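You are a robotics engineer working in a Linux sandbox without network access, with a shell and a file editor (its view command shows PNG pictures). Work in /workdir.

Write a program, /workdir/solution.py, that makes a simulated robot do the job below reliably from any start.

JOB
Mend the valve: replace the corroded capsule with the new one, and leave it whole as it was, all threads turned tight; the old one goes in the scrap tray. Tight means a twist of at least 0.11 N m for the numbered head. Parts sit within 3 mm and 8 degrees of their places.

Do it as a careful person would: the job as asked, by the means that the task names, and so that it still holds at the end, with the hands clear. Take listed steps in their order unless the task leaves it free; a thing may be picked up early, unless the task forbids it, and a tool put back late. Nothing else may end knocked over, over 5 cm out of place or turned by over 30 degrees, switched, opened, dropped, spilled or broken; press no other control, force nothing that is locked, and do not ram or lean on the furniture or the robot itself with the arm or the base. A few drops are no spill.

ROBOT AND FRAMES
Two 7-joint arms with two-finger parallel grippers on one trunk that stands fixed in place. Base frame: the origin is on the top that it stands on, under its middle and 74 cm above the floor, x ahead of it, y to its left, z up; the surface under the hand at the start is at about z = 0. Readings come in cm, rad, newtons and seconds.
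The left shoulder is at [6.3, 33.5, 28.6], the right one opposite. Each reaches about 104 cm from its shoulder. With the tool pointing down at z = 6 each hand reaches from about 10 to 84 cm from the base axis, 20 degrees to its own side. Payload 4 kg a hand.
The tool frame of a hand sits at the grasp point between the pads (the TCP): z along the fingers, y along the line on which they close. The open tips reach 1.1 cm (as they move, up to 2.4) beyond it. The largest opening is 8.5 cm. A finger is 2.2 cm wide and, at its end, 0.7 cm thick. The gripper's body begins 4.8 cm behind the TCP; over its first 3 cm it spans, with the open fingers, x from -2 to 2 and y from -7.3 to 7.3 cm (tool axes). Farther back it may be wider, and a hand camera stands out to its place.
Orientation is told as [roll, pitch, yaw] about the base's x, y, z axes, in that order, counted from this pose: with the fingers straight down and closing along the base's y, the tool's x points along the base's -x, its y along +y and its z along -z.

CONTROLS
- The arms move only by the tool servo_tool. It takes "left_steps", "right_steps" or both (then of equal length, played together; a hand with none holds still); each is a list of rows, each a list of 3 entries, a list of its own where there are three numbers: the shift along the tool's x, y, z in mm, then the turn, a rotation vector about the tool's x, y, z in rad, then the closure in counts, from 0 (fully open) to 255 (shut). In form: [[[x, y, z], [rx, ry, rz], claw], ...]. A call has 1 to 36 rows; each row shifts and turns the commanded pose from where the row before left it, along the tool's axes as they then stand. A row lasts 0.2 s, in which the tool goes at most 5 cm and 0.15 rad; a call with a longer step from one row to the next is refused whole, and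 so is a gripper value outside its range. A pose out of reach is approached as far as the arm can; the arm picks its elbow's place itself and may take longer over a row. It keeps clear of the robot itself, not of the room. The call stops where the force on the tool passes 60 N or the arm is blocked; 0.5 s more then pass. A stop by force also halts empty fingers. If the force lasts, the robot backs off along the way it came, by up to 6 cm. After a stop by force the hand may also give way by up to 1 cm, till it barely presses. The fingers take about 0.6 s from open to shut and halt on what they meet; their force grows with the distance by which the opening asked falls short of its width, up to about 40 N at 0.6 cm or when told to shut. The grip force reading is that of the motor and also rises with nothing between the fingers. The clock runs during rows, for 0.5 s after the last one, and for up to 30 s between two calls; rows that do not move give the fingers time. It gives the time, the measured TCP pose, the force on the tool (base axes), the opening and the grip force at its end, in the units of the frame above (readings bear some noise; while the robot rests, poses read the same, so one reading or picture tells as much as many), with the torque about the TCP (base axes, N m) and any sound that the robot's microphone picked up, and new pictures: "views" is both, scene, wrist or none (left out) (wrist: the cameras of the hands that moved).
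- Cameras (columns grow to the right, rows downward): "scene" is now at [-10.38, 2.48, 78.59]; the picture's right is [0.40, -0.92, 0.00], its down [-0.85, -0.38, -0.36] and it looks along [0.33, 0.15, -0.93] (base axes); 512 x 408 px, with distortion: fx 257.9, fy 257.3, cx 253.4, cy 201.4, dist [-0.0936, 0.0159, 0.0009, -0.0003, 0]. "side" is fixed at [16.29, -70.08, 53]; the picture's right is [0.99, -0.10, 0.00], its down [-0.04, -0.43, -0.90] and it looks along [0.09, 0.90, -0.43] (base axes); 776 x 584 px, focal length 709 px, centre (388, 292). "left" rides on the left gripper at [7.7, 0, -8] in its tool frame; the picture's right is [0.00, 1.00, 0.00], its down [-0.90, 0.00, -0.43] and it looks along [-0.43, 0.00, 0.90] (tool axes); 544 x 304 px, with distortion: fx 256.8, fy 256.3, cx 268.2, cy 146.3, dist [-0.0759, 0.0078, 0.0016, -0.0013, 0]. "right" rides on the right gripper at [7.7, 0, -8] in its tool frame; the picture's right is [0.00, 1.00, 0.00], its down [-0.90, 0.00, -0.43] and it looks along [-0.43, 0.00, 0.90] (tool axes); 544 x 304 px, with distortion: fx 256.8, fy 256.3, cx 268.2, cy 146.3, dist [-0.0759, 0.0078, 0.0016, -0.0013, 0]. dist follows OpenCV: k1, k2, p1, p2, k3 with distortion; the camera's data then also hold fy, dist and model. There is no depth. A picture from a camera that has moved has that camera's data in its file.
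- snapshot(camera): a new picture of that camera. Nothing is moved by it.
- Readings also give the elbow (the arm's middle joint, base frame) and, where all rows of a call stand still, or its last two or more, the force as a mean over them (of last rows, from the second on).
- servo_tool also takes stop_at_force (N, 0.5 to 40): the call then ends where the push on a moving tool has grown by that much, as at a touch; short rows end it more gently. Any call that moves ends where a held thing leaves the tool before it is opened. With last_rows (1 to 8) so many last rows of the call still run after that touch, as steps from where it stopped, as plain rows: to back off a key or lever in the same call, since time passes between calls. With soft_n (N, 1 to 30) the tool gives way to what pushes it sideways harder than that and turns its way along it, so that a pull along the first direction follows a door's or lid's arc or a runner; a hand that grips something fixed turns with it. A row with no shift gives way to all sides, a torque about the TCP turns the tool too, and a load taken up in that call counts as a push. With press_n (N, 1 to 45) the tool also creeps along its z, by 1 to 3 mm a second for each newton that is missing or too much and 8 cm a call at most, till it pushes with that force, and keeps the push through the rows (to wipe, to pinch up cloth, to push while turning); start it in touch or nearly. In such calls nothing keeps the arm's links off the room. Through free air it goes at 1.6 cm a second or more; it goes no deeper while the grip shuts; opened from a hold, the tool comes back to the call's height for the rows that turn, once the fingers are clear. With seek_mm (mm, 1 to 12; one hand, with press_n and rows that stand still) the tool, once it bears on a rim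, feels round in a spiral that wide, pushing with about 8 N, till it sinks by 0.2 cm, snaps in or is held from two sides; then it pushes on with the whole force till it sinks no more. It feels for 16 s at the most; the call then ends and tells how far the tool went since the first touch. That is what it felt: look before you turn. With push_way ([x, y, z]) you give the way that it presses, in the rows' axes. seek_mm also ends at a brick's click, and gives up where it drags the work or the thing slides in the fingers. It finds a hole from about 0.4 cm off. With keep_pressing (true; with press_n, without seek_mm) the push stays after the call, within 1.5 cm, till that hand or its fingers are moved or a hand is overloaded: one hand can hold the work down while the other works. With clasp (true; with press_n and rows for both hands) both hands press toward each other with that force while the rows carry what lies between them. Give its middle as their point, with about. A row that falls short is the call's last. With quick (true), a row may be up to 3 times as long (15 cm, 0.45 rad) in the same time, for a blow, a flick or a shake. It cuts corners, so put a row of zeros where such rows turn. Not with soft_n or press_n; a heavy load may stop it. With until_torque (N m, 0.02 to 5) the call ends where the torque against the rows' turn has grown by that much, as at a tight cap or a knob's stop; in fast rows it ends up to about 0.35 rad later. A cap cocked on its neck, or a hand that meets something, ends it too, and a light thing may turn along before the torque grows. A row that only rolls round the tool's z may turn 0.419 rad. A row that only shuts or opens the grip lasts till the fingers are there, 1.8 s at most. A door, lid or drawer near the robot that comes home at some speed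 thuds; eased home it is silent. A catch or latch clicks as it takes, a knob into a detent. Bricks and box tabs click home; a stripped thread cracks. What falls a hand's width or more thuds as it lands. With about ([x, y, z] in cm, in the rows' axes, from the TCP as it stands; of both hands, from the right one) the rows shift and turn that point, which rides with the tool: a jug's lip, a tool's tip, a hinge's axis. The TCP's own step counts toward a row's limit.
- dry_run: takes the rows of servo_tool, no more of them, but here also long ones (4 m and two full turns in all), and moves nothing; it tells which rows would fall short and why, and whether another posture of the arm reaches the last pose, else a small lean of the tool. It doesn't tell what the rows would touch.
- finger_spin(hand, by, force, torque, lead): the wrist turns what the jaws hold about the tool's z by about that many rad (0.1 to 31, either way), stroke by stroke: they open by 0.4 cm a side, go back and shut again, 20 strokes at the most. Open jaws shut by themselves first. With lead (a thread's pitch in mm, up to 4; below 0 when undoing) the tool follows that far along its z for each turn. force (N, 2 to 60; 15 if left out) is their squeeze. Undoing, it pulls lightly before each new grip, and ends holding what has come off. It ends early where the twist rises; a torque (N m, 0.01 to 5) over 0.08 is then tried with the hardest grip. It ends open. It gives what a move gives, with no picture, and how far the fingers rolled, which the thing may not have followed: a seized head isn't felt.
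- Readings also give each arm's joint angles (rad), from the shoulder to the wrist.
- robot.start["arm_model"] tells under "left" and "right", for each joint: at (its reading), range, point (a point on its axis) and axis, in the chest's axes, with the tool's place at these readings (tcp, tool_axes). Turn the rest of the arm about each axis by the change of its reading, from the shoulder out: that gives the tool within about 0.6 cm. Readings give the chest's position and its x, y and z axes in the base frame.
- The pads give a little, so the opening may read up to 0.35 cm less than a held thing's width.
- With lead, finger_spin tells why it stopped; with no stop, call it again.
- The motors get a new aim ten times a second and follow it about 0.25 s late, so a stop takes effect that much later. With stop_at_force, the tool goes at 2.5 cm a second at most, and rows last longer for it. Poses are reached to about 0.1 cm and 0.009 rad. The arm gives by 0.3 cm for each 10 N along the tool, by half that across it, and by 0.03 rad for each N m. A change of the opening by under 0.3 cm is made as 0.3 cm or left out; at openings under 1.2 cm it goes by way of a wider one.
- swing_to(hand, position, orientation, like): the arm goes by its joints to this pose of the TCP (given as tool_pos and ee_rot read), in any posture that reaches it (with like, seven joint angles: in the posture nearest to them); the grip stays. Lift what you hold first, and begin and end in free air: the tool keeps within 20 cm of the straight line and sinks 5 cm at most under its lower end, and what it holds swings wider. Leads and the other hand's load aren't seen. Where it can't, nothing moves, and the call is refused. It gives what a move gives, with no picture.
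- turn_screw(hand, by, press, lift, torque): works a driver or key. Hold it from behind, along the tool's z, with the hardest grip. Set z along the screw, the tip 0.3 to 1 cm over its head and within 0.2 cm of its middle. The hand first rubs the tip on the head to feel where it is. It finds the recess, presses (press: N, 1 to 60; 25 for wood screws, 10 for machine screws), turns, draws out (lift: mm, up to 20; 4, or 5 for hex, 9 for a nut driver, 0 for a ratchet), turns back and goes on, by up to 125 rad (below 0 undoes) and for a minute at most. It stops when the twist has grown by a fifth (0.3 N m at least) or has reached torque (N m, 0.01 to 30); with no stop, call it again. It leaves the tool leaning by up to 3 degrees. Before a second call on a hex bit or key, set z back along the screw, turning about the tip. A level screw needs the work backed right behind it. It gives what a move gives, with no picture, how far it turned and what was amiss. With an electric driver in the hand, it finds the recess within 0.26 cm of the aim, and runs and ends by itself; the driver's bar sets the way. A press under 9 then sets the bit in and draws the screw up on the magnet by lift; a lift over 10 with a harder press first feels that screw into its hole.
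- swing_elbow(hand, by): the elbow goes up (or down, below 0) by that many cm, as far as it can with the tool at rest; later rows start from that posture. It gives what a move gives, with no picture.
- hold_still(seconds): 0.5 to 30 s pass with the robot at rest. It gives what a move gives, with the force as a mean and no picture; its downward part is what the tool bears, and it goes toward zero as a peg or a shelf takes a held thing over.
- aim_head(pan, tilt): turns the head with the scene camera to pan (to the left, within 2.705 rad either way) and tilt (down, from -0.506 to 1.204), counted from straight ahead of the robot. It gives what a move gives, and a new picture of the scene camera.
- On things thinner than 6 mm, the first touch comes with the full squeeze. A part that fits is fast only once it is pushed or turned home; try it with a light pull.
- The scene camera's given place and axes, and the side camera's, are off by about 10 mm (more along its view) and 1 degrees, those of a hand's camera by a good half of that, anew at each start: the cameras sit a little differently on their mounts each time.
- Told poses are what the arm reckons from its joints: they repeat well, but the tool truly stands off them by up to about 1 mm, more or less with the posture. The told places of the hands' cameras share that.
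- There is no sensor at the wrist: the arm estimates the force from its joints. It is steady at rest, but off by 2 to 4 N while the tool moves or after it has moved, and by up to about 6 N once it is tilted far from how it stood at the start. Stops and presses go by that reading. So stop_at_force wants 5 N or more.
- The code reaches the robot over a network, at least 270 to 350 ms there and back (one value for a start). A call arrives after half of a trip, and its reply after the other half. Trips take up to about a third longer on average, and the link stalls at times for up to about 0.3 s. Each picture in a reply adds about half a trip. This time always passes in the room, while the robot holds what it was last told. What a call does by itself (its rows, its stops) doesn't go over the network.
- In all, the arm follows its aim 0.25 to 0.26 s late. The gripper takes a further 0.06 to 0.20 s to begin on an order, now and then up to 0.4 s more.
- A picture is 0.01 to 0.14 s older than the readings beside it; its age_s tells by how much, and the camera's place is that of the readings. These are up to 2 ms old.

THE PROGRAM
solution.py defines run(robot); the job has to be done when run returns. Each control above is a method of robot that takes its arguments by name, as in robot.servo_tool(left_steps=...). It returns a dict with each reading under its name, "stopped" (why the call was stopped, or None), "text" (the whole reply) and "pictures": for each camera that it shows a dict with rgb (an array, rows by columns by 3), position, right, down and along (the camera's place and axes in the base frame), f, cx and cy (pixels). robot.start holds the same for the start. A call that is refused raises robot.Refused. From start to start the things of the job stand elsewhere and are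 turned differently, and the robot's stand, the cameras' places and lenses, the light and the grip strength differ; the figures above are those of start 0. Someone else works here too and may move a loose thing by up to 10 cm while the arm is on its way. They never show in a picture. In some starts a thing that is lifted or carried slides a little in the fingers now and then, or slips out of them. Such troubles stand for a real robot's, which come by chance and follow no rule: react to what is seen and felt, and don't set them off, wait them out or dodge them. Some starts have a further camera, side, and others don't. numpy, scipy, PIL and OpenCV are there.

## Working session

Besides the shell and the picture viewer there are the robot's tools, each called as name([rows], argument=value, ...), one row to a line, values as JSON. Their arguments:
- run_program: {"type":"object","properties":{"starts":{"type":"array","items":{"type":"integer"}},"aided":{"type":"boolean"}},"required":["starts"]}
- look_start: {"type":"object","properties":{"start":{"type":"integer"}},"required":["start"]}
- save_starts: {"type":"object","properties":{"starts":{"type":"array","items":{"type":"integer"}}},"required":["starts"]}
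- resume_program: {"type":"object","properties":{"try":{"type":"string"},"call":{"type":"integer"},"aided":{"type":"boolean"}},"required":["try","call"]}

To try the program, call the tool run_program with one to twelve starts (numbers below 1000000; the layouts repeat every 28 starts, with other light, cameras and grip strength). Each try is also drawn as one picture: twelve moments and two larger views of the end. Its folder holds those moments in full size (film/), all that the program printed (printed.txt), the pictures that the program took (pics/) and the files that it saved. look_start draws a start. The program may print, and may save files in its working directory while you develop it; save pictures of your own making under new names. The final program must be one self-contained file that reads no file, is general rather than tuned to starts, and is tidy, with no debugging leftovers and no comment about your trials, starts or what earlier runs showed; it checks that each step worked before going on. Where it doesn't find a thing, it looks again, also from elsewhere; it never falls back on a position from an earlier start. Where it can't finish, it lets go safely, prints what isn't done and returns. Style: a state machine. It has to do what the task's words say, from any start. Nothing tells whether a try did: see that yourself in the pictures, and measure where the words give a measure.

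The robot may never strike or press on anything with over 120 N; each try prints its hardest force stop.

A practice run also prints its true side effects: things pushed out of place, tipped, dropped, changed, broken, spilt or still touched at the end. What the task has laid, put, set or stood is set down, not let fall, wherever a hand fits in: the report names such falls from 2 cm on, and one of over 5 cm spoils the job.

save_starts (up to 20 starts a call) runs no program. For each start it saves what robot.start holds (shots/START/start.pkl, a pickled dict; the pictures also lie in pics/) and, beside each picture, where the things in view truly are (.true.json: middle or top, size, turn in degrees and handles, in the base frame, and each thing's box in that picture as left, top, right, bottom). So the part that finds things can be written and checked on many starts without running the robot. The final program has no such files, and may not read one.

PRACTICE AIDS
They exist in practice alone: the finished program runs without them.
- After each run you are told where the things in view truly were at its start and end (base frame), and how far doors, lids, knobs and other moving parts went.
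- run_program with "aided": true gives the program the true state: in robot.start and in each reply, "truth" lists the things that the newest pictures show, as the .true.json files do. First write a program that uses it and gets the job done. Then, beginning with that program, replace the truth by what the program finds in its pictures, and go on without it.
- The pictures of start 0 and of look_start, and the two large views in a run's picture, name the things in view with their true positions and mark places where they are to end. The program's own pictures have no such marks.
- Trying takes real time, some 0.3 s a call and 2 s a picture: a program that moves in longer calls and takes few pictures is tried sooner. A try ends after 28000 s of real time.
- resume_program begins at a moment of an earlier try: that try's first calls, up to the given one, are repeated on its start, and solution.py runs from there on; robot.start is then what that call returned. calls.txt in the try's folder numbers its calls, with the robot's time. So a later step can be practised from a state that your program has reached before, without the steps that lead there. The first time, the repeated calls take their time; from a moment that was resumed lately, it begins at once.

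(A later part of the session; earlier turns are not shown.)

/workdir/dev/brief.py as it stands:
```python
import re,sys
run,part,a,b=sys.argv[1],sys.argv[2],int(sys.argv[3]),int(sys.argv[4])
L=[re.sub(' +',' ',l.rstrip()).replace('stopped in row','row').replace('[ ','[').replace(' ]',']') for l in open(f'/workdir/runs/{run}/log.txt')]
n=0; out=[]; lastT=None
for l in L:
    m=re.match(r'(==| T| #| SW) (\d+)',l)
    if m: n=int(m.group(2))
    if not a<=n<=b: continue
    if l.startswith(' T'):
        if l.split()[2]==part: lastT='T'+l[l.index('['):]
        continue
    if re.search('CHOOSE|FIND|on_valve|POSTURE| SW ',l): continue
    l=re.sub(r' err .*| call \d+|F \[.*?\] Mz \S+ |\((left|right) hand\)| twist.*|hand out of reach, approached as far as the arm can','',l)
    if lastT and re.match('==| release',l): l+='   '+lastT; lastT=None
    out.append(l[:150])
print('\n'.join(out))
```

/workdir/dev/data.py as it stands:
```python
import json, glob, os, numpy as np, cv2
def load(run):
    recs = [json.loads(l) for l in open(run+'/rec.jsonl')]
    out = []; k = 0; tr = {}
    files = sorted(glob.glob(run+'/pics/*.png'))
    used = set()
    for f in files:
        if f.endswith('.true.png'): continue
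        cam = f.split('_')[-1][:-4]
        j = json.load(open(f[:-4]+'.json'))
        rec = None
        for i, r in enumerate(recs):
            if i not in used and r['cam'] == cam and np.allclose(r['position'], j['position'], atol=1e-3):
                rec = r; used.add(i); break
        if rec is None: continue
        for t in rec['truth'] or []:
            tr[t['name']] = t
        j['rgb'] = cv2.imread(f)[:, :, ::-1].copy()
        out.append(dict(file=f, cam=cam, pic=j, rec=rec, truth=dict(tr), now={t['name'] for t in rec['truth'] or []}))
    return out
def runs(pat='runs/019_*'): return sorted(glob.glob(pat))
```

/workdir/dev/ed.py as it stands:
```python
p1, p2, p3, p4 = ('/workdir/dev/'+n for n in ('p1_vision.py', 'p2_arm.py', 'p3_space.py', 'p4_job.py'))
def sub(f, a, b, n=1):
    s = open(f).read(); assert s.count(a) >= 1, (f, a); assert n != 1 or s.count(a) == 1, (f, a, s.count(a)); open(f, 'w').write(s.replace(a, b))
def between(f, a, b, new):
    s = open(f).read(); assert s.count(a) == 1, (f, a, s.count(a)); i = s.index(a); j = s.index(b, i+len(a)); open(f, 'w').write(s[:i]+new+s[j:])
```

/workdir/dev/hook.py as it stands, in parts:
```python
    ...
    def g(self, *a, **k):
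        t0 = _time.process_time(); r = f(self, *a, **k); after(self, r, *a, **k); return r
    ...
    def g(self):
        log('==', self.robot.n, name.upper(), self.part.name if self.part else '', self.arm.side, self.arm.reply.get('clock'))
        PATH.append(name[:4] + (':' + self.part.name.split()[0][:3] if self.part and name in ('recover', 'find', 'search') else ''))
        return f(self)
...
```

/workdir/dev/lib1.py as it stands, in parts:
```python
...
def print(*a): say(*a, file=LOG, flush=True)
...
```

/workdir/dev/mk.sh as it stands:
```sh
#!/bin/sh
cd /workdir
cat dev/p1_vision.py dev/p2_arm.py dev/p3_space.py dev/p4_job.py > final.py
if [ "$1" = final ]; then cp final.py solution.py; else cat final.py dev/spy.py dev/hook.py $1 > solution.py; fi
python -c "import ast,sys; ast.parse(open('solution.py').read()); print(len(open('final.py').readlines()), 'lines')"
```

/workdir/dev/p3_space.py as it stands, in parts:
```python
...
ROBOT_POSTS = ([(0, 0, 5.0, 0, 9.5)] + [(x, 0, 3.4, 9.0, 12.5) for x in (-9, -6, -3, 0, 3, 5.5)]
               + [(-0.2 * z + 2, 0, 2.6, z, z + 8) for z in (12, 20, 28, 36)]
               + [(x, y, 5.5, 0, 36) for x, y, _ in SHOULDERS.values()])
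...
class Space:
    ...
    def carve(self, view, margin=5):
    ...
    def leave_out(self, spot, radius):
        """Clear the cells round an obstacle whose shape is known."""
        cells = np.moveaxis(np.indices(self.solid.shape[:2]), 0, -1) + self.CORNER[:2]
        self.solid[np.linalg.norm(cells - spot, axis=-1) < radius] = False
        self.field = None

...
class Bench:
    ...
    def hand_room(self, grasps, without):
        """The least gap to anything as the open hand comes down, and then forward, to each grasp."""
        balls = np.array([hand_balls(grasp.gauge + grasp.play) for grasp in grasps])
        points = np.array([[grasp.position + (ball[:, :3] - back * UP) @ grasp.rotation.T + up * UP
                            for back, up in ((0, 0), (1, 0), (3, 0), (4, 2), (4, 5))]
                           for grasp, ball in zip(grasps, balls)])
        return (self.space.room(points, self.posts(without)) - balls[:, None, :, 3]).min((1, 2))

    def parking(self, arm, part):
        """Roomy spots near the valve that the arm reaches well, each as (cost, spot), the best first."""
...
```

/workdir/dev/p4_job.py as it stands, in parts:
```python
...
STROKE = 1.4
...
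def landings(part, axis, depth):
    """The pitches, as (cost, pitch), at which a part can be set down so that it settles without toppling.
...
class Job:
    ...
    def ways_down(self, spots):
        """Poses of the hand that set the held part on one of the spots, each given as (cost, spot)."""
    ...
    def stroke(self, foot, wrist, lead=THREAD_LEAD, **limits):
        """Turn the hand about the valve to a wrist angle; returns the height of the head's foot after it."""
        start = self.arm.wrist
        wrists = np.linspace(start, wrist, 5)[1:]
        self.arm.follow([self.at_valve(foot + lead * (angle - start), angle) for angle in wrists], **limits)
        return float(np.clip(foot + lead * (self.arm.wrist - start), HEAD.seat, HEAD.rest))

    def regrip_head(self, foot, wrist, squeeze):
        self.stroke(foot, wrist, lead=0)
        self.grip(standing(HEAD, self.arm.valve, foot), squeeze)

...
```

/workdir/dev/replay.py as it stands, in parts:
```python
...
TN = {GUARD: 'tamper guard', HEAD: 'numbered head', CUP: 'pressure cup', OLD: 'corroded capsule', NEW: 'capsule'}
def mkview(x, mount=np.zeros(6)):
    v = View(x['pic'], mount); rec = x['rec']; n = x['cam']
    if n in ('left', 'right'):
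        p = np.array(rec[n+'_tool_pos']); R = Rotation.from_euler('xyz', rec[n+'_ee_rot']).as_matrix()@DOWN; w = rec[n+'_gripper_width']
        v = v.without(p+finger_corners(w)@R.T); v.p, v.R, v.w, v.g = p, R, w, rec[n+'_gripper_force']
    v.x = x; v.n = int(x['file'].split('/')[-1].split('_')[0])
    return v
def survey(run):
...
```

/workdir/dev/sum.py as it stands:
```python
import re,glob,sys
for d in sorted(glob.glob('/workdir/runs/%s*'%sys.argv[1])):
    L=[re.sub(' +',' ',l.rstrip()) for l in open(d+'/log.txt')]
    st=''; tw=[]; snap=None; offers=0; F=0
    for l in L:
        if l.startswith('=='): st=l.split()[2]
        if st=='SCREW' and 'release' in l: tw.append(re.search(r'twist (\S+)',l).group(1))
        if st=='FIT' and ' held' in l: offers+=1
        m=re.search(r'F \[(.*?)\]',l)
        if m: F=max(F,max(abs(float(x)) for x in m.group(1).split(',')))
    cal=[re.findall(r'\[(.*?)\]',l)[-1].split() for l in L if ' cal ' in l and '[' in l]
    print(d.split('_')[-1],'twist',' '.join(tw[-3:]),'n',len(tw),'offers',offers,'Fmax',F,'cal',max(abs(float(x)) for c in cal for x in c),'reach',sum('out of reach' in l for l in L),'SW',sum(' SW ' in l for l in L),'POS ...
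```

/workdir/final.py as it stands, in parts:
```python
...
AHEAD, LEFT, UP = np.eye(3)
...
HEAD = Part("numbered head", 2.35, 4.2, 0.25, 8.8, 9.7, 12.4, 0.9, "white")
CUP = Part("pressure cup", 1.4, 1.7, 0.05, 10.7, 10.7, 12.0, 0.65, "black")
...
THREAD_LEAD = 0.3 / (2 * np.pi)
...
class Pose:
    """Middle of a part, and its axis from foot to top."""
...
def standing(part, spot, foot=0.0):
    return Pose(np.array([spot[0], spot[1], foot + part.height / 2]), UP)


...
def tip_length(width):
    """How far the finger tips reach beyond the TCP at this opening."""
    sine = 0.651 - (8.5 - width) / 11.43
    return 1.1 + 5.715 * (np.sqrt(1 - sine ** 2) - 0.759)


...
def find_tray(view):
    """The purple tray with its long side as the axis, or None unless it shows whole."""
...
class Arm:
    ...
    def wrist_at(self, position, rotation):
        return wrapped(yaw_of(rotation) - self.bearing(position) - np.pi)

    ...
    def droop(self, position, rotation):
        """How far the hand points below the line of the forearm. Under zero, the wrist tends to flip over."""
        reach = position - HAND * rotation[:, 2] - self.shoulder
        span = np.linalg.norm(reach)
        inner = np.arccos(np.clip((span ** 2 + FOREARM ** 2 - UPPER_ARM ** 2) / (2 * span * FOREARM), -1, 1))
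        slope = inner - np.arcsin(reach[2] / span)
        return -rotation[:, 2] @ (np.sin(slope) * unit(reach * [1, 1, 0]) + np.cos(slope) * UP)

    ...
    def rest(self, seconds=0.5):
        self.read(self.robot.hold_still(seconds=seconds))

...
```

```bash
cd /workdir && awk '/^== 391 SCREW/,/^== .* FIND tamper/' runs/035_start222/log.txt | grep -v " T .*\(tray\|guard\)" | sed 's/  */ /g' | cut -c1-170 | grep -v "sight\|plan\|FIND\|CHOOSE"; python dev/sum.py 035; sed -i 's/tw\[-3:\]/tw[-6:]/' dev/sum.py; python dev/sum.py 035 | cut -c1-70
```

```text
== 391 SCREW numbered head right 997.5
 T 394 numbered head [23.0, 9.0, 11.7] 130.0 0
 release [22.97 9.01 9.51] twist 0.06 wrist -1.4
 T 398 numbered head [23.0, 9.0, 11.7] 131.0 0
 T 399 numbered head [23.0, 9.0, 11.5] -30.0 0
 release [22.95 9. 9.37] twist -0.01 wrist -1.4
 T 404 numbered head [23.0, 9.0, 11.4] 170.0 0
 release [22.98 9. 9.25] twist 0.0 wrist -1.4
 T 409 numbered head [23.0, 9.0, 11.3] 9.0 0
 release [22.94 9. 9.09] twist 0.05 wrist -1.4
 T 414 numbered head [23.0, 9.0, 11.1] -150.0 0
 release [22.96 9.01 8.99] twist -0.03 wrist -1.4
 T 419 numbered head [23.0, 9.0, 11.0] 49.0 0
 release [22.96 9. 8.84] twist -0.02 wrist -1.4
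 T 424 numbered head [23.0, 9.0, 10.9] -11.0 0
 # 424 r 1101.1 [22.98, 8.98, 12.08] [0.0, 0.002, -1.635] F [-0.9, -0.1, -0.2] Mz -0.11 w 4.64 stopped in row 10 (right hand): the torque grew by the amount asked 
 T 425 numbered head [23.0, 9.0, 10.9] -12.0 0
 release [22.97 8.89 8.79] twist 0.32 wrist 0.12
 T 430 numbered head [23.0, 9.0, 10.9] -8.0 0
 # 430 r 1112.2 [22.98, 9.0, 12.22] [0.0, 0.002, -0.553] F [-1.4, 0.5, 0.6] Mz -0.23 w 4.68 stopped in row 2 (right hand): the torque grew by the amount asked 
 T 431 numbered head [23.0, 9.0, 10.9] -12.0 0
 release [23.09 8.93 8.82] twist 0.3 wrist 1.2
 on_valve numbered head True
start208 twist  n 0 offers 1 Fmax 5.3 cal 0.03 reach 0 SW 3 POST 0 leant 0 novalve 2
start212 twist 0.01 0.34 0.23 n 8 offers 6 Fmax 21.1 cal 0.05 reach 0 SW 1 POST 0 leant 0 novalve 2
start216 twist -0.04 0.4 0.35 n 8 offers 4 Fmax 28.4 cal 0.08 reach 0 SW 0 POST 0 leant 0 novalve 0
start217 twist -0.03 0.24 0.32 n 8 offers 4 Fmax 33.3 cal 0.05 reach 0 SW 1 POST 0 leant 0 novalve 0
start218 twist 0.08 0.24 0.37 n 11 offers 4 Fmax 15.3 cal 0.02 reach 0 SW 1 POST 0 leant 0 novalve 0
start219 twist -0.04 0.34 0.58 n 8 offers 6 Fmax 30.6 cal 0.04 reach 0 SW 1 POST 0 leant 0 novalve 2
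start220 twist 0.04 0.39 0.37 n 8 offers 4 Fmax 24.2 cal 0.01 reach 0 SW 1 POST 5 leant 0 novalve 2
start221 twist -0.11 0.22 0.6 n 8 offers 4 Fmax 28.4 cal 0.13 reach 1 SW 1 POST 7 leant 0 novalve 4
start222 twist -0.02 0.32 0.3 n 24 offers 6 Fmax 18.8 cal 0.08 reach 0 SW 1 POST 0 leant 0 novalve 0
start223 twist 0.18 0.29 0.31 n 11 offers 4 Fmax 20.7 cal 0.04 reach 0 SW 0 POST 6 leant 0 novalve 2
start208 twist  n 0 offers 1 Fmax 5.3 cal 0.03 reach 0 SW 3 POST 0 lea
start212 twist 0.05 -0.04 0.03 0.01 0.34 0.23 n 8 offers 6 Fmax 21.1 c
start216 twist -0.03 -0.04 0.0 -0.04 0.4 0.35 n 8 offers 4 Fmax 28.4 c
start217 twist -0.03 -0.05 -0.04 -0.03 0.24 0.32 n 8 offers 4 Fmax 33.
start218 twist 0.02 0.35 0.1 0.08 0.24 0.37 n 11 offers 4 Fmax 15.3 ca
start219 twist -0.07 -0.08 -0.01 -0.04 0.34 0.58 n 8 offers 6 Fmax 30.
start220 twist 0.0 -0.02 -0.02 0.04 0.39 0.37 n 8 offers 4 Fmax 24.2 c
start221 twist 0.04 0.02 0.01 -0.11 0.22 0.6 n 8 offers 4 Fmax 28.4 ca
start222 twist 0.0 0.05 -0.03 -0.02 0.32 0.3 n 24 offers 6 Fmax 18.8 c
start223 twist -0.01 -0.08 0.21 0.18 0.29 0.31 n 11 offers 4 Fmax 20.7
```

```bash
cd /workdir && cat > /tmp/e.py <<'E'
import sys; sys.path.insert(0,'/workdir/dev')
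from ed import *
between(p4, '''        arm, foot, squeeze, twists''', '''            arm.rest()
            loaded''', '''        arm, foot, effort, twists = self.arm, HEAD.rest - THREAD_LEAD, 0, [0.0]
        for _ in range(16):
            self.regrip_head(foot, STROKE, min(0.4 + 0.1 * effort, 0.75))
            foot = self.stroke(foot, -STROKE, until_torque=0.3)
            if arm.reply["stopped"] or foot <= HEAD.seat:
                self.stroke(foot, arm.wrist - min(0.22 + 0.03 * effort, 0.4), lead=0)
                effort += 1
''')
E
python /tmp/e.py; grep -n "^==" runs/035_start208/log.txt | grep -v "CHOOSE\|FIND" | awk '{printf "%s:%s:%s ", $2, $3, $4}' | cut -c1-700; echo; python dev/brief.py 035_start208 pressure 100 290 | cut -c1-200 | head -70
```

```text
0:SURVEY:left 40:TAKE:tamper 47:PARK:tamper 56:TAKE:numbered 60:UNSCREW:numbered 95:PARK:numbered 104:TAKE:pressure 111:PARK:pressure 115:RECOVER:pressure 123:SEARCH:pressure 129:TAKE:corroded 136:SCRAP:corroded 147:PICK:new 159:FIT:new 167:SEARCH:pressure 173:PICK:pressure 186:PARK:pressure 196:SEARCH:pressure 204:PICK:pressure 216:PARK:pressure 226:SEARCH:pressure 234:PICK:pressure 246:PARK:pressure 256:SEARCH:pressure 264:PICK:pressure 276:PARK:pressure 286:SEARCH:pressure 294:PICK:pressure 306:PARK:pressure 316:SEARCH:pressure 324:PICK:pressure 336:PARK:pressure 346:SEARCH:pressure 354:PICK:pressure 366:PARK:pressure 376:SEARCH:pressure 384:PICK:pressure 396:PARK:pressure 406:SEARCH:pres

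 # 100 r 301.1 [35.08, -19.01, 3.61] [0.002, -0.002, -1.874] w 4.56 row 6 : TOUCH
 release [35.08 -19.01 -0.04]
 sight numbered 1 4 1.9 [34.97 -18.92 2.1 0. 0. 1.]
== 104 TAKE pressure cup right 306.2
 held [-0.05 -0. 1.86] [0. 0. -1.]
== 111 PARK pressure cup right 322.7   T[23.0, 9.0, 20.3] -90.0 0
 plan -0.5 [16.98 -1.96 2.71 0.8 0. 0.31 2.8 1.5 3.18 2.05]
 held [-0.05 -0. 1.84] [0. 0. -1.]
 # 115 r 332.2 [17.01, -1.99, 11.91] [-0.005, 0.0, -1.096] w 1.99 row 21 : the held thing left the tool ['heard: thud']
== 115 RECOVER pressure cup right 332.2   T[17.8, -1.1, 1.8] 121.0 122
 release [17.01 -2.03 9.21]   T[17.6, 1.3, 0.9] 108.0 180
== 123 SEARCH pressure cup right 346.2
 sight pressure 3 15 1.87 [17.52 1.31 0.85 0. 0. 1.]
== 129 TAKE corroded capsule right 362.7
 held [-0.01 0. 2.48] [0. -0. -1.]
== 136 SCRAP corroded capsule right 379.6
 plan -0.5 [27.32 -6.35 4.48 0.6 0. 0.39 2. 1.5 0. 2.23]
 held [-0.01 0. 2.43] [-0. -0. -1.]
 # 141 r 393.6 [27.34, -6.32, 4.43] [-0.002, 0.0, -1.634] w 1.99 row 6 : TOUCH
 release [27.34 -6.33 0.4]
 sight corroded 1 4 1.79 [27.23 -6.34 2. 0. 0. 1.]
 sight new 1 13 1.75 [16.22 17.38 1.6 0. 0. 1.]
== 147 PICK new capsule right 402.1
 plan -0.1 [16.22 17.38 4.16 1.4 0. 0.69 2. 1.5 0.16 2.08]
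 sight new 1 4 2.0 [16.29 17.4 1.6 0. 0. 1.]
 held [0.07 0. 2.52] [-0. 0. -1.]
== 159 FIT new capsule right 432.2
 held [0.07 -0. 2.46] [-0. 0. -1.]
 # 163 r 440.1 [23.05, 8.99, 12.92] [-0.004, -0.002, -1.14] w 1.97 row 10 : TOUCH
 release [23.01 9.05 8.86]
== 167 SEARCH pressure cup right 444.6
 sight pressure 3 15 1.83 [17.53 1.29 0.85 0. 0. 1.]
== 173 PICK pressure cup right 461.1
 plan -0.1 [18.72 -0.16 2.67 1.04 0.8 0.07 2.8 1.5 17.23 0.89]
 sight pressure 1 4 1.8 [17.6 1.31 0.85 0. 0. -1.]
 held [-0.05 -0. 2.57] [-0.72 0. 0.7]
== 186 PARK pressure cup right 499.8   T[19.0, -0.4, 19.9] 108.0 179
 plan -0.5 [18.02 -2.97 3.7 -1.96 -0.56 0.17 2.8 1.5 13.91 2.04]
 held [-0.01 -0. 2.64] [-0.72 0. 0.7]
 # 192 r 520.7 [17.96, -2.84, 3.78] [0.002, -0.559, 2.381] w 2.76 row 5 : TOUCH
 release [16.94 -1.87 0.7]   T[17.8, -1.9, 1.4] -135.0 89
 sight pressure 1 4 1.58 [17.78 -1.77 1.4 -0.73 0.69 0.]
== 196 SEARCH pressure cup right 525.8   T[17.8, -1.8, 1.4] -135.0 89
 sight pressure 3 15 1.56 [17.77 -1.85 1.4 -0.71 0.7 0.]
== 204 PICK pressure cup right 544.8
 plan -0.1 [17.77 -1.85 2.91 1.14 0. 0.33 2.8 1.5 4.37 0.99]
 sight pressure 1 4 1.59 [17.85 -1.86 1.4 -0.72 0.7 0.]
 held [-0.02 -0. 1.49] [1. -0.01 0.]
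== 216 PARK pressure cup right 574.9   T[17.8, -1.8, 20.5] -135.0 89
 plan -0.5 [16.99 -1.98 2.89 0.8 0. 0.32 2.8 1.5 12.29 2.11]
 held [-0.02 -0. 1.5] [1. -0.01 0.]
 # 222 r 590.0 [17.0, -1.91, 2.87] [0.003, -0.005, -1.099] w 2.83 row 7 : TOUCH
 release [17.02 -1.93 0.52]   T[17.0, -1.9, 1.4] -153.0 89
 sight pressure 1 4 1.57 [16.98 -1.94 1.4 -0.44 0.9 0.]
== 226 SEARCH pressure cup right 595.1
 sight pressure 3 15 1.53 [16.95 -1.92 1.4 -0.46 0.89 0.]
== 234 PICK pressure cup right 618.9
 plan -0.1 [16.95 -1.92 2.91 0.8 0. 0.32 2.8 1.5 4.37 2.05]
 sight pressure 1 4 1.42 [17.06 -1.89 1.4 -0.47 0.88 0.]
 held [-0.06 0. 1.59] [1. -0.01 0.]
== 246 PARK pressure cup right 649.1   T[17.1, -2.0, 20.6] -153.0 89
 plan -0.5 [16.97 -1.95 2.99 0.8 0. 0.32 2.8 1.5 12.22 2.08]
 held [-0.06 0. 1.57] [1. -0.01 0.]
 # 252 r 663.6 [17.0, -1.95, 2.98] [0.003, -0.003, -1.098] w 2.81 row 7 : TOUCH
 release [17.03 -2. 0.57]   T[17.0, -2.0, 1.4] -153.0 89
 sight pressure 1 4 1.53 [17.03 -2.01 1.4 -0.5 0.87 0.]
== 256 SEARCH pressure cup right 668.6
 sight pressure 3 15 1.53 [16.99 -1.99 1.4 -0.46 0.89 0.]
== 264 PICK pressure cup right 692.5
 plan -0.1 [16.99 -1.99 2.91 0.8 0. 0.32 2.8 1.5 4.37 2.11]
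```

```bash
cd /workdir && cat dev/t_gr.py; cat dev/hook.py; cat dev/drop.py
```

```text
from replay import *
for part in (GUARD, HEAD, CUP, NEW):
    for name, axis in (('up', UP), ('lying', AHEAD), ('inv', -UP)):
        pose = Pose(np.array([30, 0, half_height(part, axis)]), axis); t0 = time.time()
        gs = sorted(grasps(part, pose, 0.), key=lambda g: g.cost); seen = set(); out = []
        for g in gs:
            y, p = yaw_and_pitch(g.rotation); d = tip_length(g.gauge)-(pose.centre-g.position)@g.rotation[:, 2]
            key = round(p, 2), round(y, 1) if pose.lying else 0
            if key in seen: continue
            seen.add(key); l = min(landings(part, axis@g.rotation, d)); out.append(f'y{key[1]} p{p:.2f} d{d:.1f} c{g.cost:.1f}->{l[1]}')
        print(part.name[:5], name, ' | '.join(out[:5]))
np.set_printoptions(suppress=True, linewidth=200)
import time as _time, traceback as _tb
def _tp(part):
    t = TR.get(TN[part]); return None if t is None else np.array(t['centre'], float)
def _wrap(cls, name, after):
    f = getattr(cls, name)
    def g(self, *a, **k):
        t0 = _time.process_time(); r = f(self, *a, **k); after(self, r, *a, **k); return r
    setattr(cls, name, g)
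def _state(name):
    f = getattr(Job, name)
    def g(self):
        log('==', self.robot.n, name.upper(), self.part.name if self.part else '', self.arm.side, self.arm.reply.get('clock'))
        PATH.append(name[:4] + (':' + self.part.name.split()[0][:3] if self.part and name in ('recover', 'find', 'search') else ''))
        return f(self)
    setattr(Job, name, g)
PATH = []
for _s in State:
    if _s is not State.DONE: _state(_s.name.lower())
def _a(self, r, views, part, around, radius, *f):
    t = _tp(part); s, r = r
    if radius == 30 and len(views) == 1: return
    log('   sight', part.name.split()[0], len(views), radius, float(s), None if r is None else np.r_[r.centre, r.axis], 'err', None if r is None or t is None else r.centre - t, 'tilt', TR.get(TN[part], {}).get('tilt'))
_wrap(Bench, 'sight', _a)
def _a(self, r, *a):
    t = _tp(self.part)
    log('   held', self.held.centre, self.held.axis, 'err', None if t is None else (self.held_pose().centre - t) @ self.arm.rotation)
_wrap(Job, 'measure_held', _a)
_wrap(Job, 'set_camera_right', lambda self, r, around: log('   cal', self.arm.side, self.arm.mount, self.arm.valve, None if self.arm.valve is None or _tp(GUARD) is None else (self.arm.valve - _tp(GUARD))[:2]))
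_wrap(Bench, 'on_valve', lambda self, r, view, part: log('   on_valve', part.name, r))
def _a(self, r, options, least):
    log('   plan', least, None if r is None else np.r_[r.position, self.arm.wrist_at(r.position, r.rotation), np.arctan2(r.rotation[2, 0], -r.rotation[2, 2]), self.arm.droop(r.position, r.rotation), r.gauge, r.play, r.cost, self.bench.hand_room([r], self.part)], 'call', self.robot.n)
_wrap(Job, 'best_grasp', _a)
_rel = Job.release
def _release(self):
    m = self.arm.moment[2]; h = self.held; foot = self.held_pose().centre - [0, 0, self.part.height/2] if h else None
    _rel(self)
    if h: log('   release', foot, 'twist', m - self.arm.moment[2], 'wrist', self.arm.wrist)
Job.release = _release
def run(robot):
    robot = Spy(robot)
    global JOB; JOB = Job(robot)
    try: JOB.run()
    except Exception: print(_tb.format_exc()[-900:])
    log('END', robot.last.get('clock'), _time.process_time())
    print(' '.join(PATH).replace('choo ', ''))


# ======== development only: deliberate drops
import random as _random
_RNG = _random.Random(); _DROPS = Counter(); _follow = Arm.follow; P_DROP = 0.35
def _dropping(self, poses, step=4.0, angle=0.13, **limits):
    job = JOB
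    key = job.part, OLD in job.fitted or job.part is OLD
    carrying = job.held and job.part not in job.fitted and PATH[-1][:4] in ('park', 'scra', 'fit')
    rows = self.rows(poses, step, angle)
    if carrying and self.goal[2] > 20 and len(rows) > 3 and _DROPS[key] < 1 and _RNG.random() < (P_DROP if len(poses) > 1 else .3):
        _DROPS[key] += 1
        k = _RNG.randrange(1, min(len(rows)-1, 30 if len(poses) > 1 else 18))
        rows = rows[:k+2]
        for r in rows[k:]: r[2] = max(0, r[2]-55)
        self.read(self.robot.servo_tool(**{f"{self.side}_steps": rows}))
        self.goal, self.goal_rotation = self.position, self.rotation
        self.opening = self.width
        log('   DROP', job.part.name, self.position); PATH.append('DROP')
        raise Slipped()
    return _follow(self, poses, step, angle, **limits)
Arm.follow = _dropping
```

View /workdir/runs/035_start208/film.png

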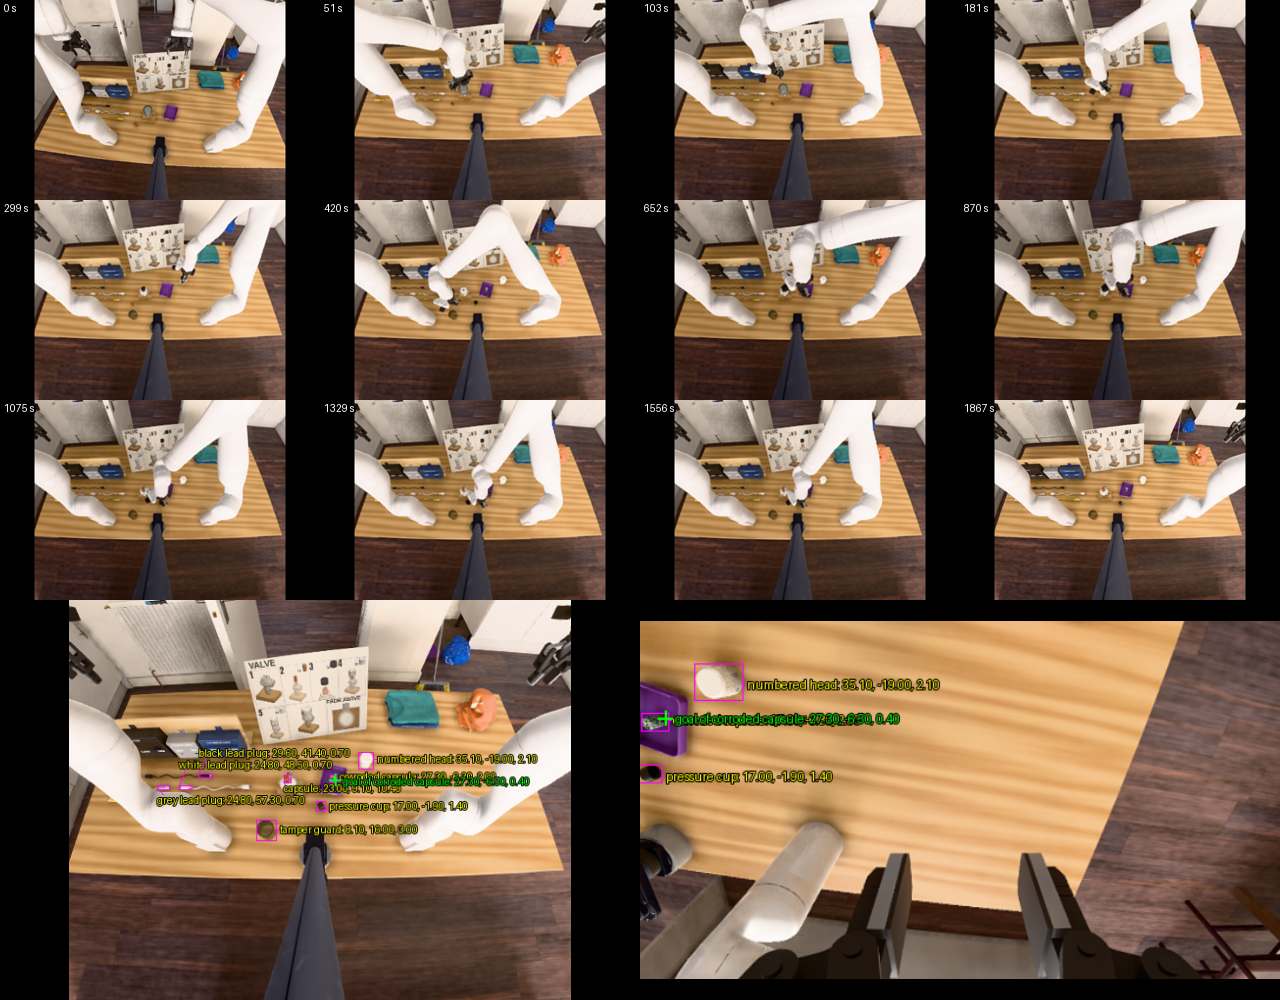

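```bash
cd /workdir && sh dev/mk.sh && cat > dev/t_plan.py <<'E'
from replay import *
class R:
    class Refused(Exception): pass
def job_at(run, n):
    d, scene, views, mounts, valve = survey('/workdir/runs/'+run)
    r = R(); x = [x for x in d if int(x['file'].split('/')[-1].split('_')[0]) <= n][-1]; r.start = dict(x['rec'], text='')
    j = Job(r); b = j.bench; b.valve = valve; b.space.carve(scene, 17)
    for v in views: b.space.carve(v); b.tray = find_tray(v) or b.tray
    for px, py, radius, _, _ in ROBOT_POSTS + [(*valve[:2], 5.5, 0, 0)]: b.space.leave_out((px, py), radius + 2)
    for y in d[17:]:
        v = mkview(y, mounts[y['cam']])
        if v.n <= n and v.p[2] > 20: b.space.carve(v)
    for o, name in TN.items():
        t = x['truth'].get(name)
        if t and t['centre'][2] < 4.5: b.loose[o] = standing(o, t['centre'])
    for a in (j.arm, j.spare): a.valve = valve
    return j
if __name__ == '__main__':
    j = job_at('035_start208', 290); b = j.bench; j.part = CUP; b.upset.add(CUP); j.gauge = 2.8
    j.held = Pose(np.array([0, 0, 1.5]), AHEAD)
    print(sorted(landings(CUP, AHEAD, tip_length(2.8)-1.5))[:6])
    for arm in (j.arm, j.spare):
        j.arm = arm
        spots = b.parking(arm, CUP); print(arm.side, [(round(c, 1), s[:2].tolist()) for c, s in spots])
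        o = list(j.ways_down(spots)); rooms = b.hand_room(o, CUP); wr = np.array([arm.wrist_at(g.position, g.rotation) for g in o])
        dr = np.array([arm.droop(g.position, g.rotation) for g in o]); c = np.array([g.cost for g in o]); p = np.array([np.arctan2(g.rotation[2, 0], -g.rotation[2, 2]) for g in o])
        t = c+3*np.maximum(1.2-rooms, 0)+.3*np.maximum(3-rooms, 0)+.25*abs(wr-arm.ease)+np.minimum(20*np.maximum(.1-dr, 0), 6); t[rooms < -.5] = np.inf
        for i in np.argsort(t)[:14]: print(np.r_[t[i], c[i], o[i].position, wr[i], p[i], rooms[i], dr[i]])
        print('pitched best');
        for i in [i for i in np.argsort(t) if p[i] > .9][:8]: print(np.r_[t[i], c[i], o[i].position, wr[i], p[i], rooms[i], dr[i]])
E
cd dev && python t_plan.py
```

```text
1432 lines
[(np.float64(4.071879500496442), np.float64(1.1)), (np.float64(4.740155305798238), np.float64(1.2)), (np.float64(9.0), np.float64(0.0)), (np.float64(9.334345655373614), np.float64(-0.1)), (np.float64(9.334345655373614), np.float64(0.1)), (np.float64(9.93738262149446), np.float64(-0.2))]
left [(np.float64(6.4), [17.0, -2.0]), (np.float64(6.5), [15.0, -8.0]), (np.float64(6.8), [33.0, 2.0]), (np.float64(7.5), [14.0, -12.0]), (np.float64(7.7), [25.0, -18.0]), (np.float64(8.6), [32.0, 16.0]), (np.float64(8.7), [34.0, 6.0]), (np.float64(9.0), [21.0, -17.0]), (np.float64(9.3), [33.0, 12.0]), (np.float64(9.5), [15.0, 2.0]), (np.float64(9.7), [17.0, -16.0]), (np.float64(9.7), [26.0, -22.0])]
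[12.4  12.25 15.   -8.    2.9  -1.4   0.    3.19  0.5 ]
[12.43 12.25 15.   -8.    2.9  -0.8   0.    2.39  0.5 ]
[12.45 12.25 15.   -8.    2.9  -1.6   0.    3.55  0.5 ]
[12.45 12.25 15.   -8.    2.9  -1.2   0.    2.66  0.5 ]
[12.47 12.18 17.   -2.    2.9  -1.2   0.    2.35  0.4 ]
[12.49 12.25 15.   -8.    2.9  -1.    0.    2.38  0.5 ]
[12.5  12.25 15.   -8.    2.9  -0.6   0.    2.32  0.5 ]
[12.51 12.18 17.   -2.    2.9  -1.    0.    2.07  0.4 ]
[12.51 12.18 17.   -2.    2.9  -0.8   0.    1.89  0.4 ]
[12.55 12.25 15.   -8.    2.9   0.4   0.    3.15  0.5 ]
[12.57 12.25 15.   -8.    2.9   0.2   0.    2.78  0.5 ]
[12.58 12.25 15.   -8.    2.9  -0.4   0.    2.23  0.5 ]
[12.6  12.25 15.   -8.    2.9   0.6   0.    3.58  0.5 ]
[12.6  12.25 15.   -8.    2.9   0.    0.    2.49  0.5 ]
pitched best
[13.23  7.47 32.68  0.7   2.07  2.23  1.1  -0.15  0.86]
[13.77  8.44 33.54  4.75  2.07  2.03  1.1  -0.04  0.83]
[13.83  8.44 33.8   4.68  2.07  2.23  1.1  -0.04  0.87]
[14.77  8.44 33.3   4.86  2.07  1.83  1.1  -0.36  0.77]
[ 18.83   8.56  20.63 -15.72   2.07   0.     1.1    0.13  -1.  ]
[ 18.93   8.92  25.55 -20.74   2.07   0.     1.1    0.21  -0.98]
[ 20.64   8.91  16.72 -14.69   2.07   0.     1.1   -0.31  -0.99]
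[ 20.8    8.92  26.34 -20.71   2.07  -0.61   1.1   -0.4   -0.44]
right [(np.float64(6.4), [17.0, -2.0]), (np.float64(6.8), [33.0, 2.0]), (np.float64(7.0), [31.0, 18.0]), (np.float64(8.7), [34.0, 6.0]), (np.float64(9.2), [12.0, 8.0]), (np.float64(9.3), [33.0, 12.0]), (np.float64(9.5), [15.0, 2.0]), (np.float64(10.1), [27.0, 19.0]), (np.float64(10.2), [29.0, 1.0]), (np.float64(10.4), [37.0, -12.0]), (np.float64(10.6), [16.0, -6.0]), (np.float64(11.6), [36.0, -1.0])]
[12.44 12.18 17.   -2.    2.9   0.8   0.    2.12  0.32]
[12.48 12.18 17.   -2.    2.9   0.6   0.    2.16  0.32]
[12.64 12.18 17.   -2.    2.9   1.    0.    1.61  0.32]
[12.69 12.18 17.   -2.    2.9   0.4   0.    1.63  0.32]
[12.7  12.51 17.07 -2.13  2.97  0.8   0.1   2.38  0.2 ]
[12.76 12.18 17.   -2.    2.9  -1.    0.    2.56  0.32]
[12.77 12.4  33.    2.    2.9   0.8   0.    1.76  0.54]
[12.83 12.51 17.04 -2.14  2.97  0.6   0.1   2.11  0.18]
[12.83 12.4  33.    2.    2.9   0.6   0.    1.73  0.54]
[12.86 12.18 17.   -2.    2.9  -0.8   0.    2.06  0.32]
[12.87 12.4  33.    2.    2.9   1.    0.    1.6   0.54]
[12.9  12.51 16.93 -1.87  2.97  0.8  -0.1   1.71  0.43]
[12.9  12.51 17.09 -2.12  2.97  1.    0.1   1.86  0.23]
[12.94 12.51 17.01 -2.15  2.97  0.4   0.1   1.91  0.16]
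pitched best
[13.31  8.82 15.92  1.03  2.07  1.03  1.1   0.02  0.17]
[15.51  8.82 15.71  0.87  2.07  0.83  1.1   0.37 -0.07]
[16.55  8.82 15.47  0.75  2.07  0.62  1.1   0.86 -0.32]
[18.55  7.47 32.68  0.7   2.07  0.41  1.1  -0.15 -0.68]
[19.06  8.44 33.98  4.66  2.07  0.62  1.1  -0.02 -0.44]
[19.16  8.44 33.72  4.69  2.07  0.41  1.1  -0.04 -0.71]
[19.21  8.44 33.47  4.77  2.07  0.21  1.1  -0.04 -0.9 ]
[ 19.33   9.28  35.69 -11.75   2.07  -0.83   1.1   -0.46  -0.08]
```

```bash
cd /workdir && python dev/brief.py 035_start221 capsule 135 330 | cut -c1-200 | grep -v "sight\| held\|TOUCH" | head -60; python dev/brief.py 035_start223 pressure 160 280 | cut -c1-200 | grep -v "sight\| held\|TOUCH" | head -30;  python dev/brief.py 035_start220 capsule 130 240 | cut -c1-200 | grep -v "sight\| held\|TOUCH" | head -30
```

```text
 release [29.8 -24.23 0.34]
== 142 PICK new capsule left 381.0
 plan -0.1 [13.73 -9.2 4.16 -1.8 0. 0.54 2. 1.5 0.16 2.]
== 154 RECOVER new capsule left 409.8   T[14.6, -12.1, 1.3] 62.0 79
 release [13.65 -9.28 12.89]   T[14.7, -12.4, 1.0] 22.0 90
== 162 SEARCH new capsule left 424.4
== 168 PICK new capsule left 440.8
 plan -0.1 [14.74 -12.28 2.78 -1.36 0. 0.57 3.2 1.5 11.1 1.09]
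== 180 PARK new capsule left 472.3   T[14.8, -12.4, 20.2] 23.0 90
 plan -0.5 [33.72 -5.13 2.81 1.41 0.2 0.55 3.2 1.5 12.89 2.18]
 release [33.91 -5.09 -0.48]   T[33.8, -5.2, 1.0] -155.0 90
== 190 SEARCH new capsule left 497.2
== 196 PICK new capsule left 512.6
 plan -0.1 [33.97 -5.4 2.83 -0.19 -0.2 0.82 2. 1.5 3.44 -0.08]
== 208 PARK new capsule left 546.5   T[34.0, -5.6, 20.1] -155.0 90
 plan -0.5 [34.99 -5.07 3.22 -0.8 0. 0.61 2. 1.5 11.67 3.15]
 release [34.97 -4.97 -0.31]   T[35.0, -5.2, 1.0] 171.0 90
== 217 SEARCH new capsule left 566.5
== 223 PICK new capsule left 582.8
 plan -0.1 [34.94 -5.43 2.83 -0.77 -0.2 0.78 2. 1.5 3.44 1.84]
== 235 PARK new capsule left 618.5   T[34.9, -5.7, 20.2] 173.0 90
 plan -0.5 [34.99 -4.07 3.11 -0.8 0. 0.59 2. 1.5 11.35 3.67]
 release [35.04 -3.91 -0.33]   T[35.0, -4.1, 1.0] 171.0 90
== 245 SEARCH new capsule left 638.2
== 251 PICK new capsule left 654.5
 plan -0.1 [34.95 -4.3 2.83 -0.77 -0.2 0.76 2. 1.5 3.44 2.41]
== 263 RECOVER new capsule left 684.2   T[34.9, -3.8, 1.0] 174.0 90
 release [34.94 -4.48 4.93]
== 271 SEARCH new capsule left 698.5
== 277 PICK new capsule left 714.9
 plan -0.1 [34.78 -4.03 2.83 -0.74 -0.2 0.76 2. 1.5 3.44 2.38]
== 289 PARK new capsule left 747.7   T[34.8, -4.4, 20.1] 175.0 90
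 plan -0.5 [38.32 -4.57 2.72 2.03 1.1 0.76 2. 1.5 8.13 0.43]
 release [39.18 -2.79 0.1]   T[38.9, -3.4, 1.6] -79.0 180
== 301 SEARCH new capsule left 777.9
== 307 PICK new capsule left 793.2
 plan -0.1 [38.89 -3.27 4.16 -1.6 0. 0.64 2. 1.5 0.16 2.88]
== 319 FIT new capsule left 823.4   T[38.8, -3.4, 19.6] -79.0 180
 release [22.98 -10.9 8.8]   T[23.0, -11.0, 10.4] -54.0 180
== 329 PICK pressure cup left 839.2
 plan -0.1 [18.14 1.09 2.61 -0.8 0. 0.33 2.8 1.5 0.12 2.85]
== 160 FIT new capsule left 430.1
 release [23.04 -10.97 8.85]
== 168 SEARCH pressure cup left 442.9
== 176 PICK pressure cup left 464.4
 plan -0.1 [11.7 -7.61 3.53 -0.78 -0.35 0.79 1.7 1.5 12.05 1.42]
== 188 PARK pressure cup left 497.1   T[11.5, -7.8, 20.0] 53.0 90
 plan -0.5 [18.1 0.95 3.62 0.8 0. 0.37 1.7 1.5 11.83 2.4]
 release [18. 0.97 0.48]   T[18.7, 0.7, 1.4] 156.0 89
== 197 SEARCH pressure cup left 518.9   T[18.7, 0.8, 1.4] 156.0 89
== 205 PICK pressure cup left 540.0
 plan -0.1 [18.68 0.87 2.91 -0.78 0. 0.35 2.8 1.5 4.37 2.84]
== 217 PARK pressure cup left 570.1   T[18.6, 0.7, 20.6] 156.0 89
 plan -0.5 [6.32 -16.64 2.11 -2.03 1.1 0.76 2.8 1.5 9.11 1.11]
 release [5.27 -16.26 0.59]   T[5.6, -16.6, 0.9] 94.0 0
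== 227 SEARCH pressure cup left 594.4
== 233 PICK pressure cup left 610.3
 plan -0.1 [5.64 -16.55 2.61 -1. 0. 0.63 2.8 1.5 0.12 2.59]
== 245 FIT pressure cup left 645.8   T[5.6, -16.6, 20.4] 94.0 0
 release [23.11 -11.03 10.75]   T[23.1, -11.1, 11.6] 127.0 0
== 255 PICK numbered head left 660.8
 plan -0.1 [36.02 -6.95 3.38 -1.2 0. 0.65 4.7 1.5 0.13 3.34]
== 267 FIT numbered head left 691.9
 release [23.02 -10.94 9.71]
== 274 SCREW numbered head left 707.9
 # 277 l 717.7 [23.03, -10.97, 13.03] [0.0, 0.003, 2.227] w 4.65 row 10 : the torque grew by the amount asked
 release [23.01 -10.96 9.6]
 release [20.5 -10.89 0.46]
== 140 PICK new capsule right 387.5
 plan -0.1 [40.9 3.16 3.71 2.19 -0.2 0.5 2. 1.5 4.34 1.98]
== 160 RECOVER new capsule right 446.3   T[38.5, -0.9, 1.0] -30.0 90
 release [40.94 3.14 18.51]   T[38.5, -0.9, 1.0] -29.0 90
== 168 SEARCH new capsule right 462.1
== 174 PICK new capsule right 478.8
 plan -0.1 [38.32 -1.26 2.83 0.27 0.2 0.25 2. 1.5 9.68 1.09]
== 193 PARK new capsule right 535.7   T[38.3, -1.4, 20.1] -30.0 90
 plan -0.5 [36.04 8.95 3.28 1.2 0. 0.67 2. 1.5 11.21 2.88]
 release [36.01 8.97 -0.31]   T[36.0, 8.9, 1.0] 34.0 90
== 202 SEARCH new capsule right 556.2
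== 209 PICK new capsule right 575.1
 plan -0.1 [35.65 9.51 2.89 1.19 -0.35 0.81 2. 1.5 3.34 2.03]
== 221 PARK new capsule right 611.6   T[35.5, 9.8, 20.0] 36.0 90
 plan -0.5 [33.99 -17.79 2.74 1.05 1.1 0.22 2. 1.5 4.67 3.5]
 release [33.92 -16.12 0.]   T[33.9, -16.1, 1.7] 78.0 173
== 231 SEARCH new capsule right 635.3
== 237 PICK new capsule right 652.9
 plan -0.1 [33.94 -16.37 4.16 0.8 0. 0.34 2. 1.5 0.16 4.4]
```

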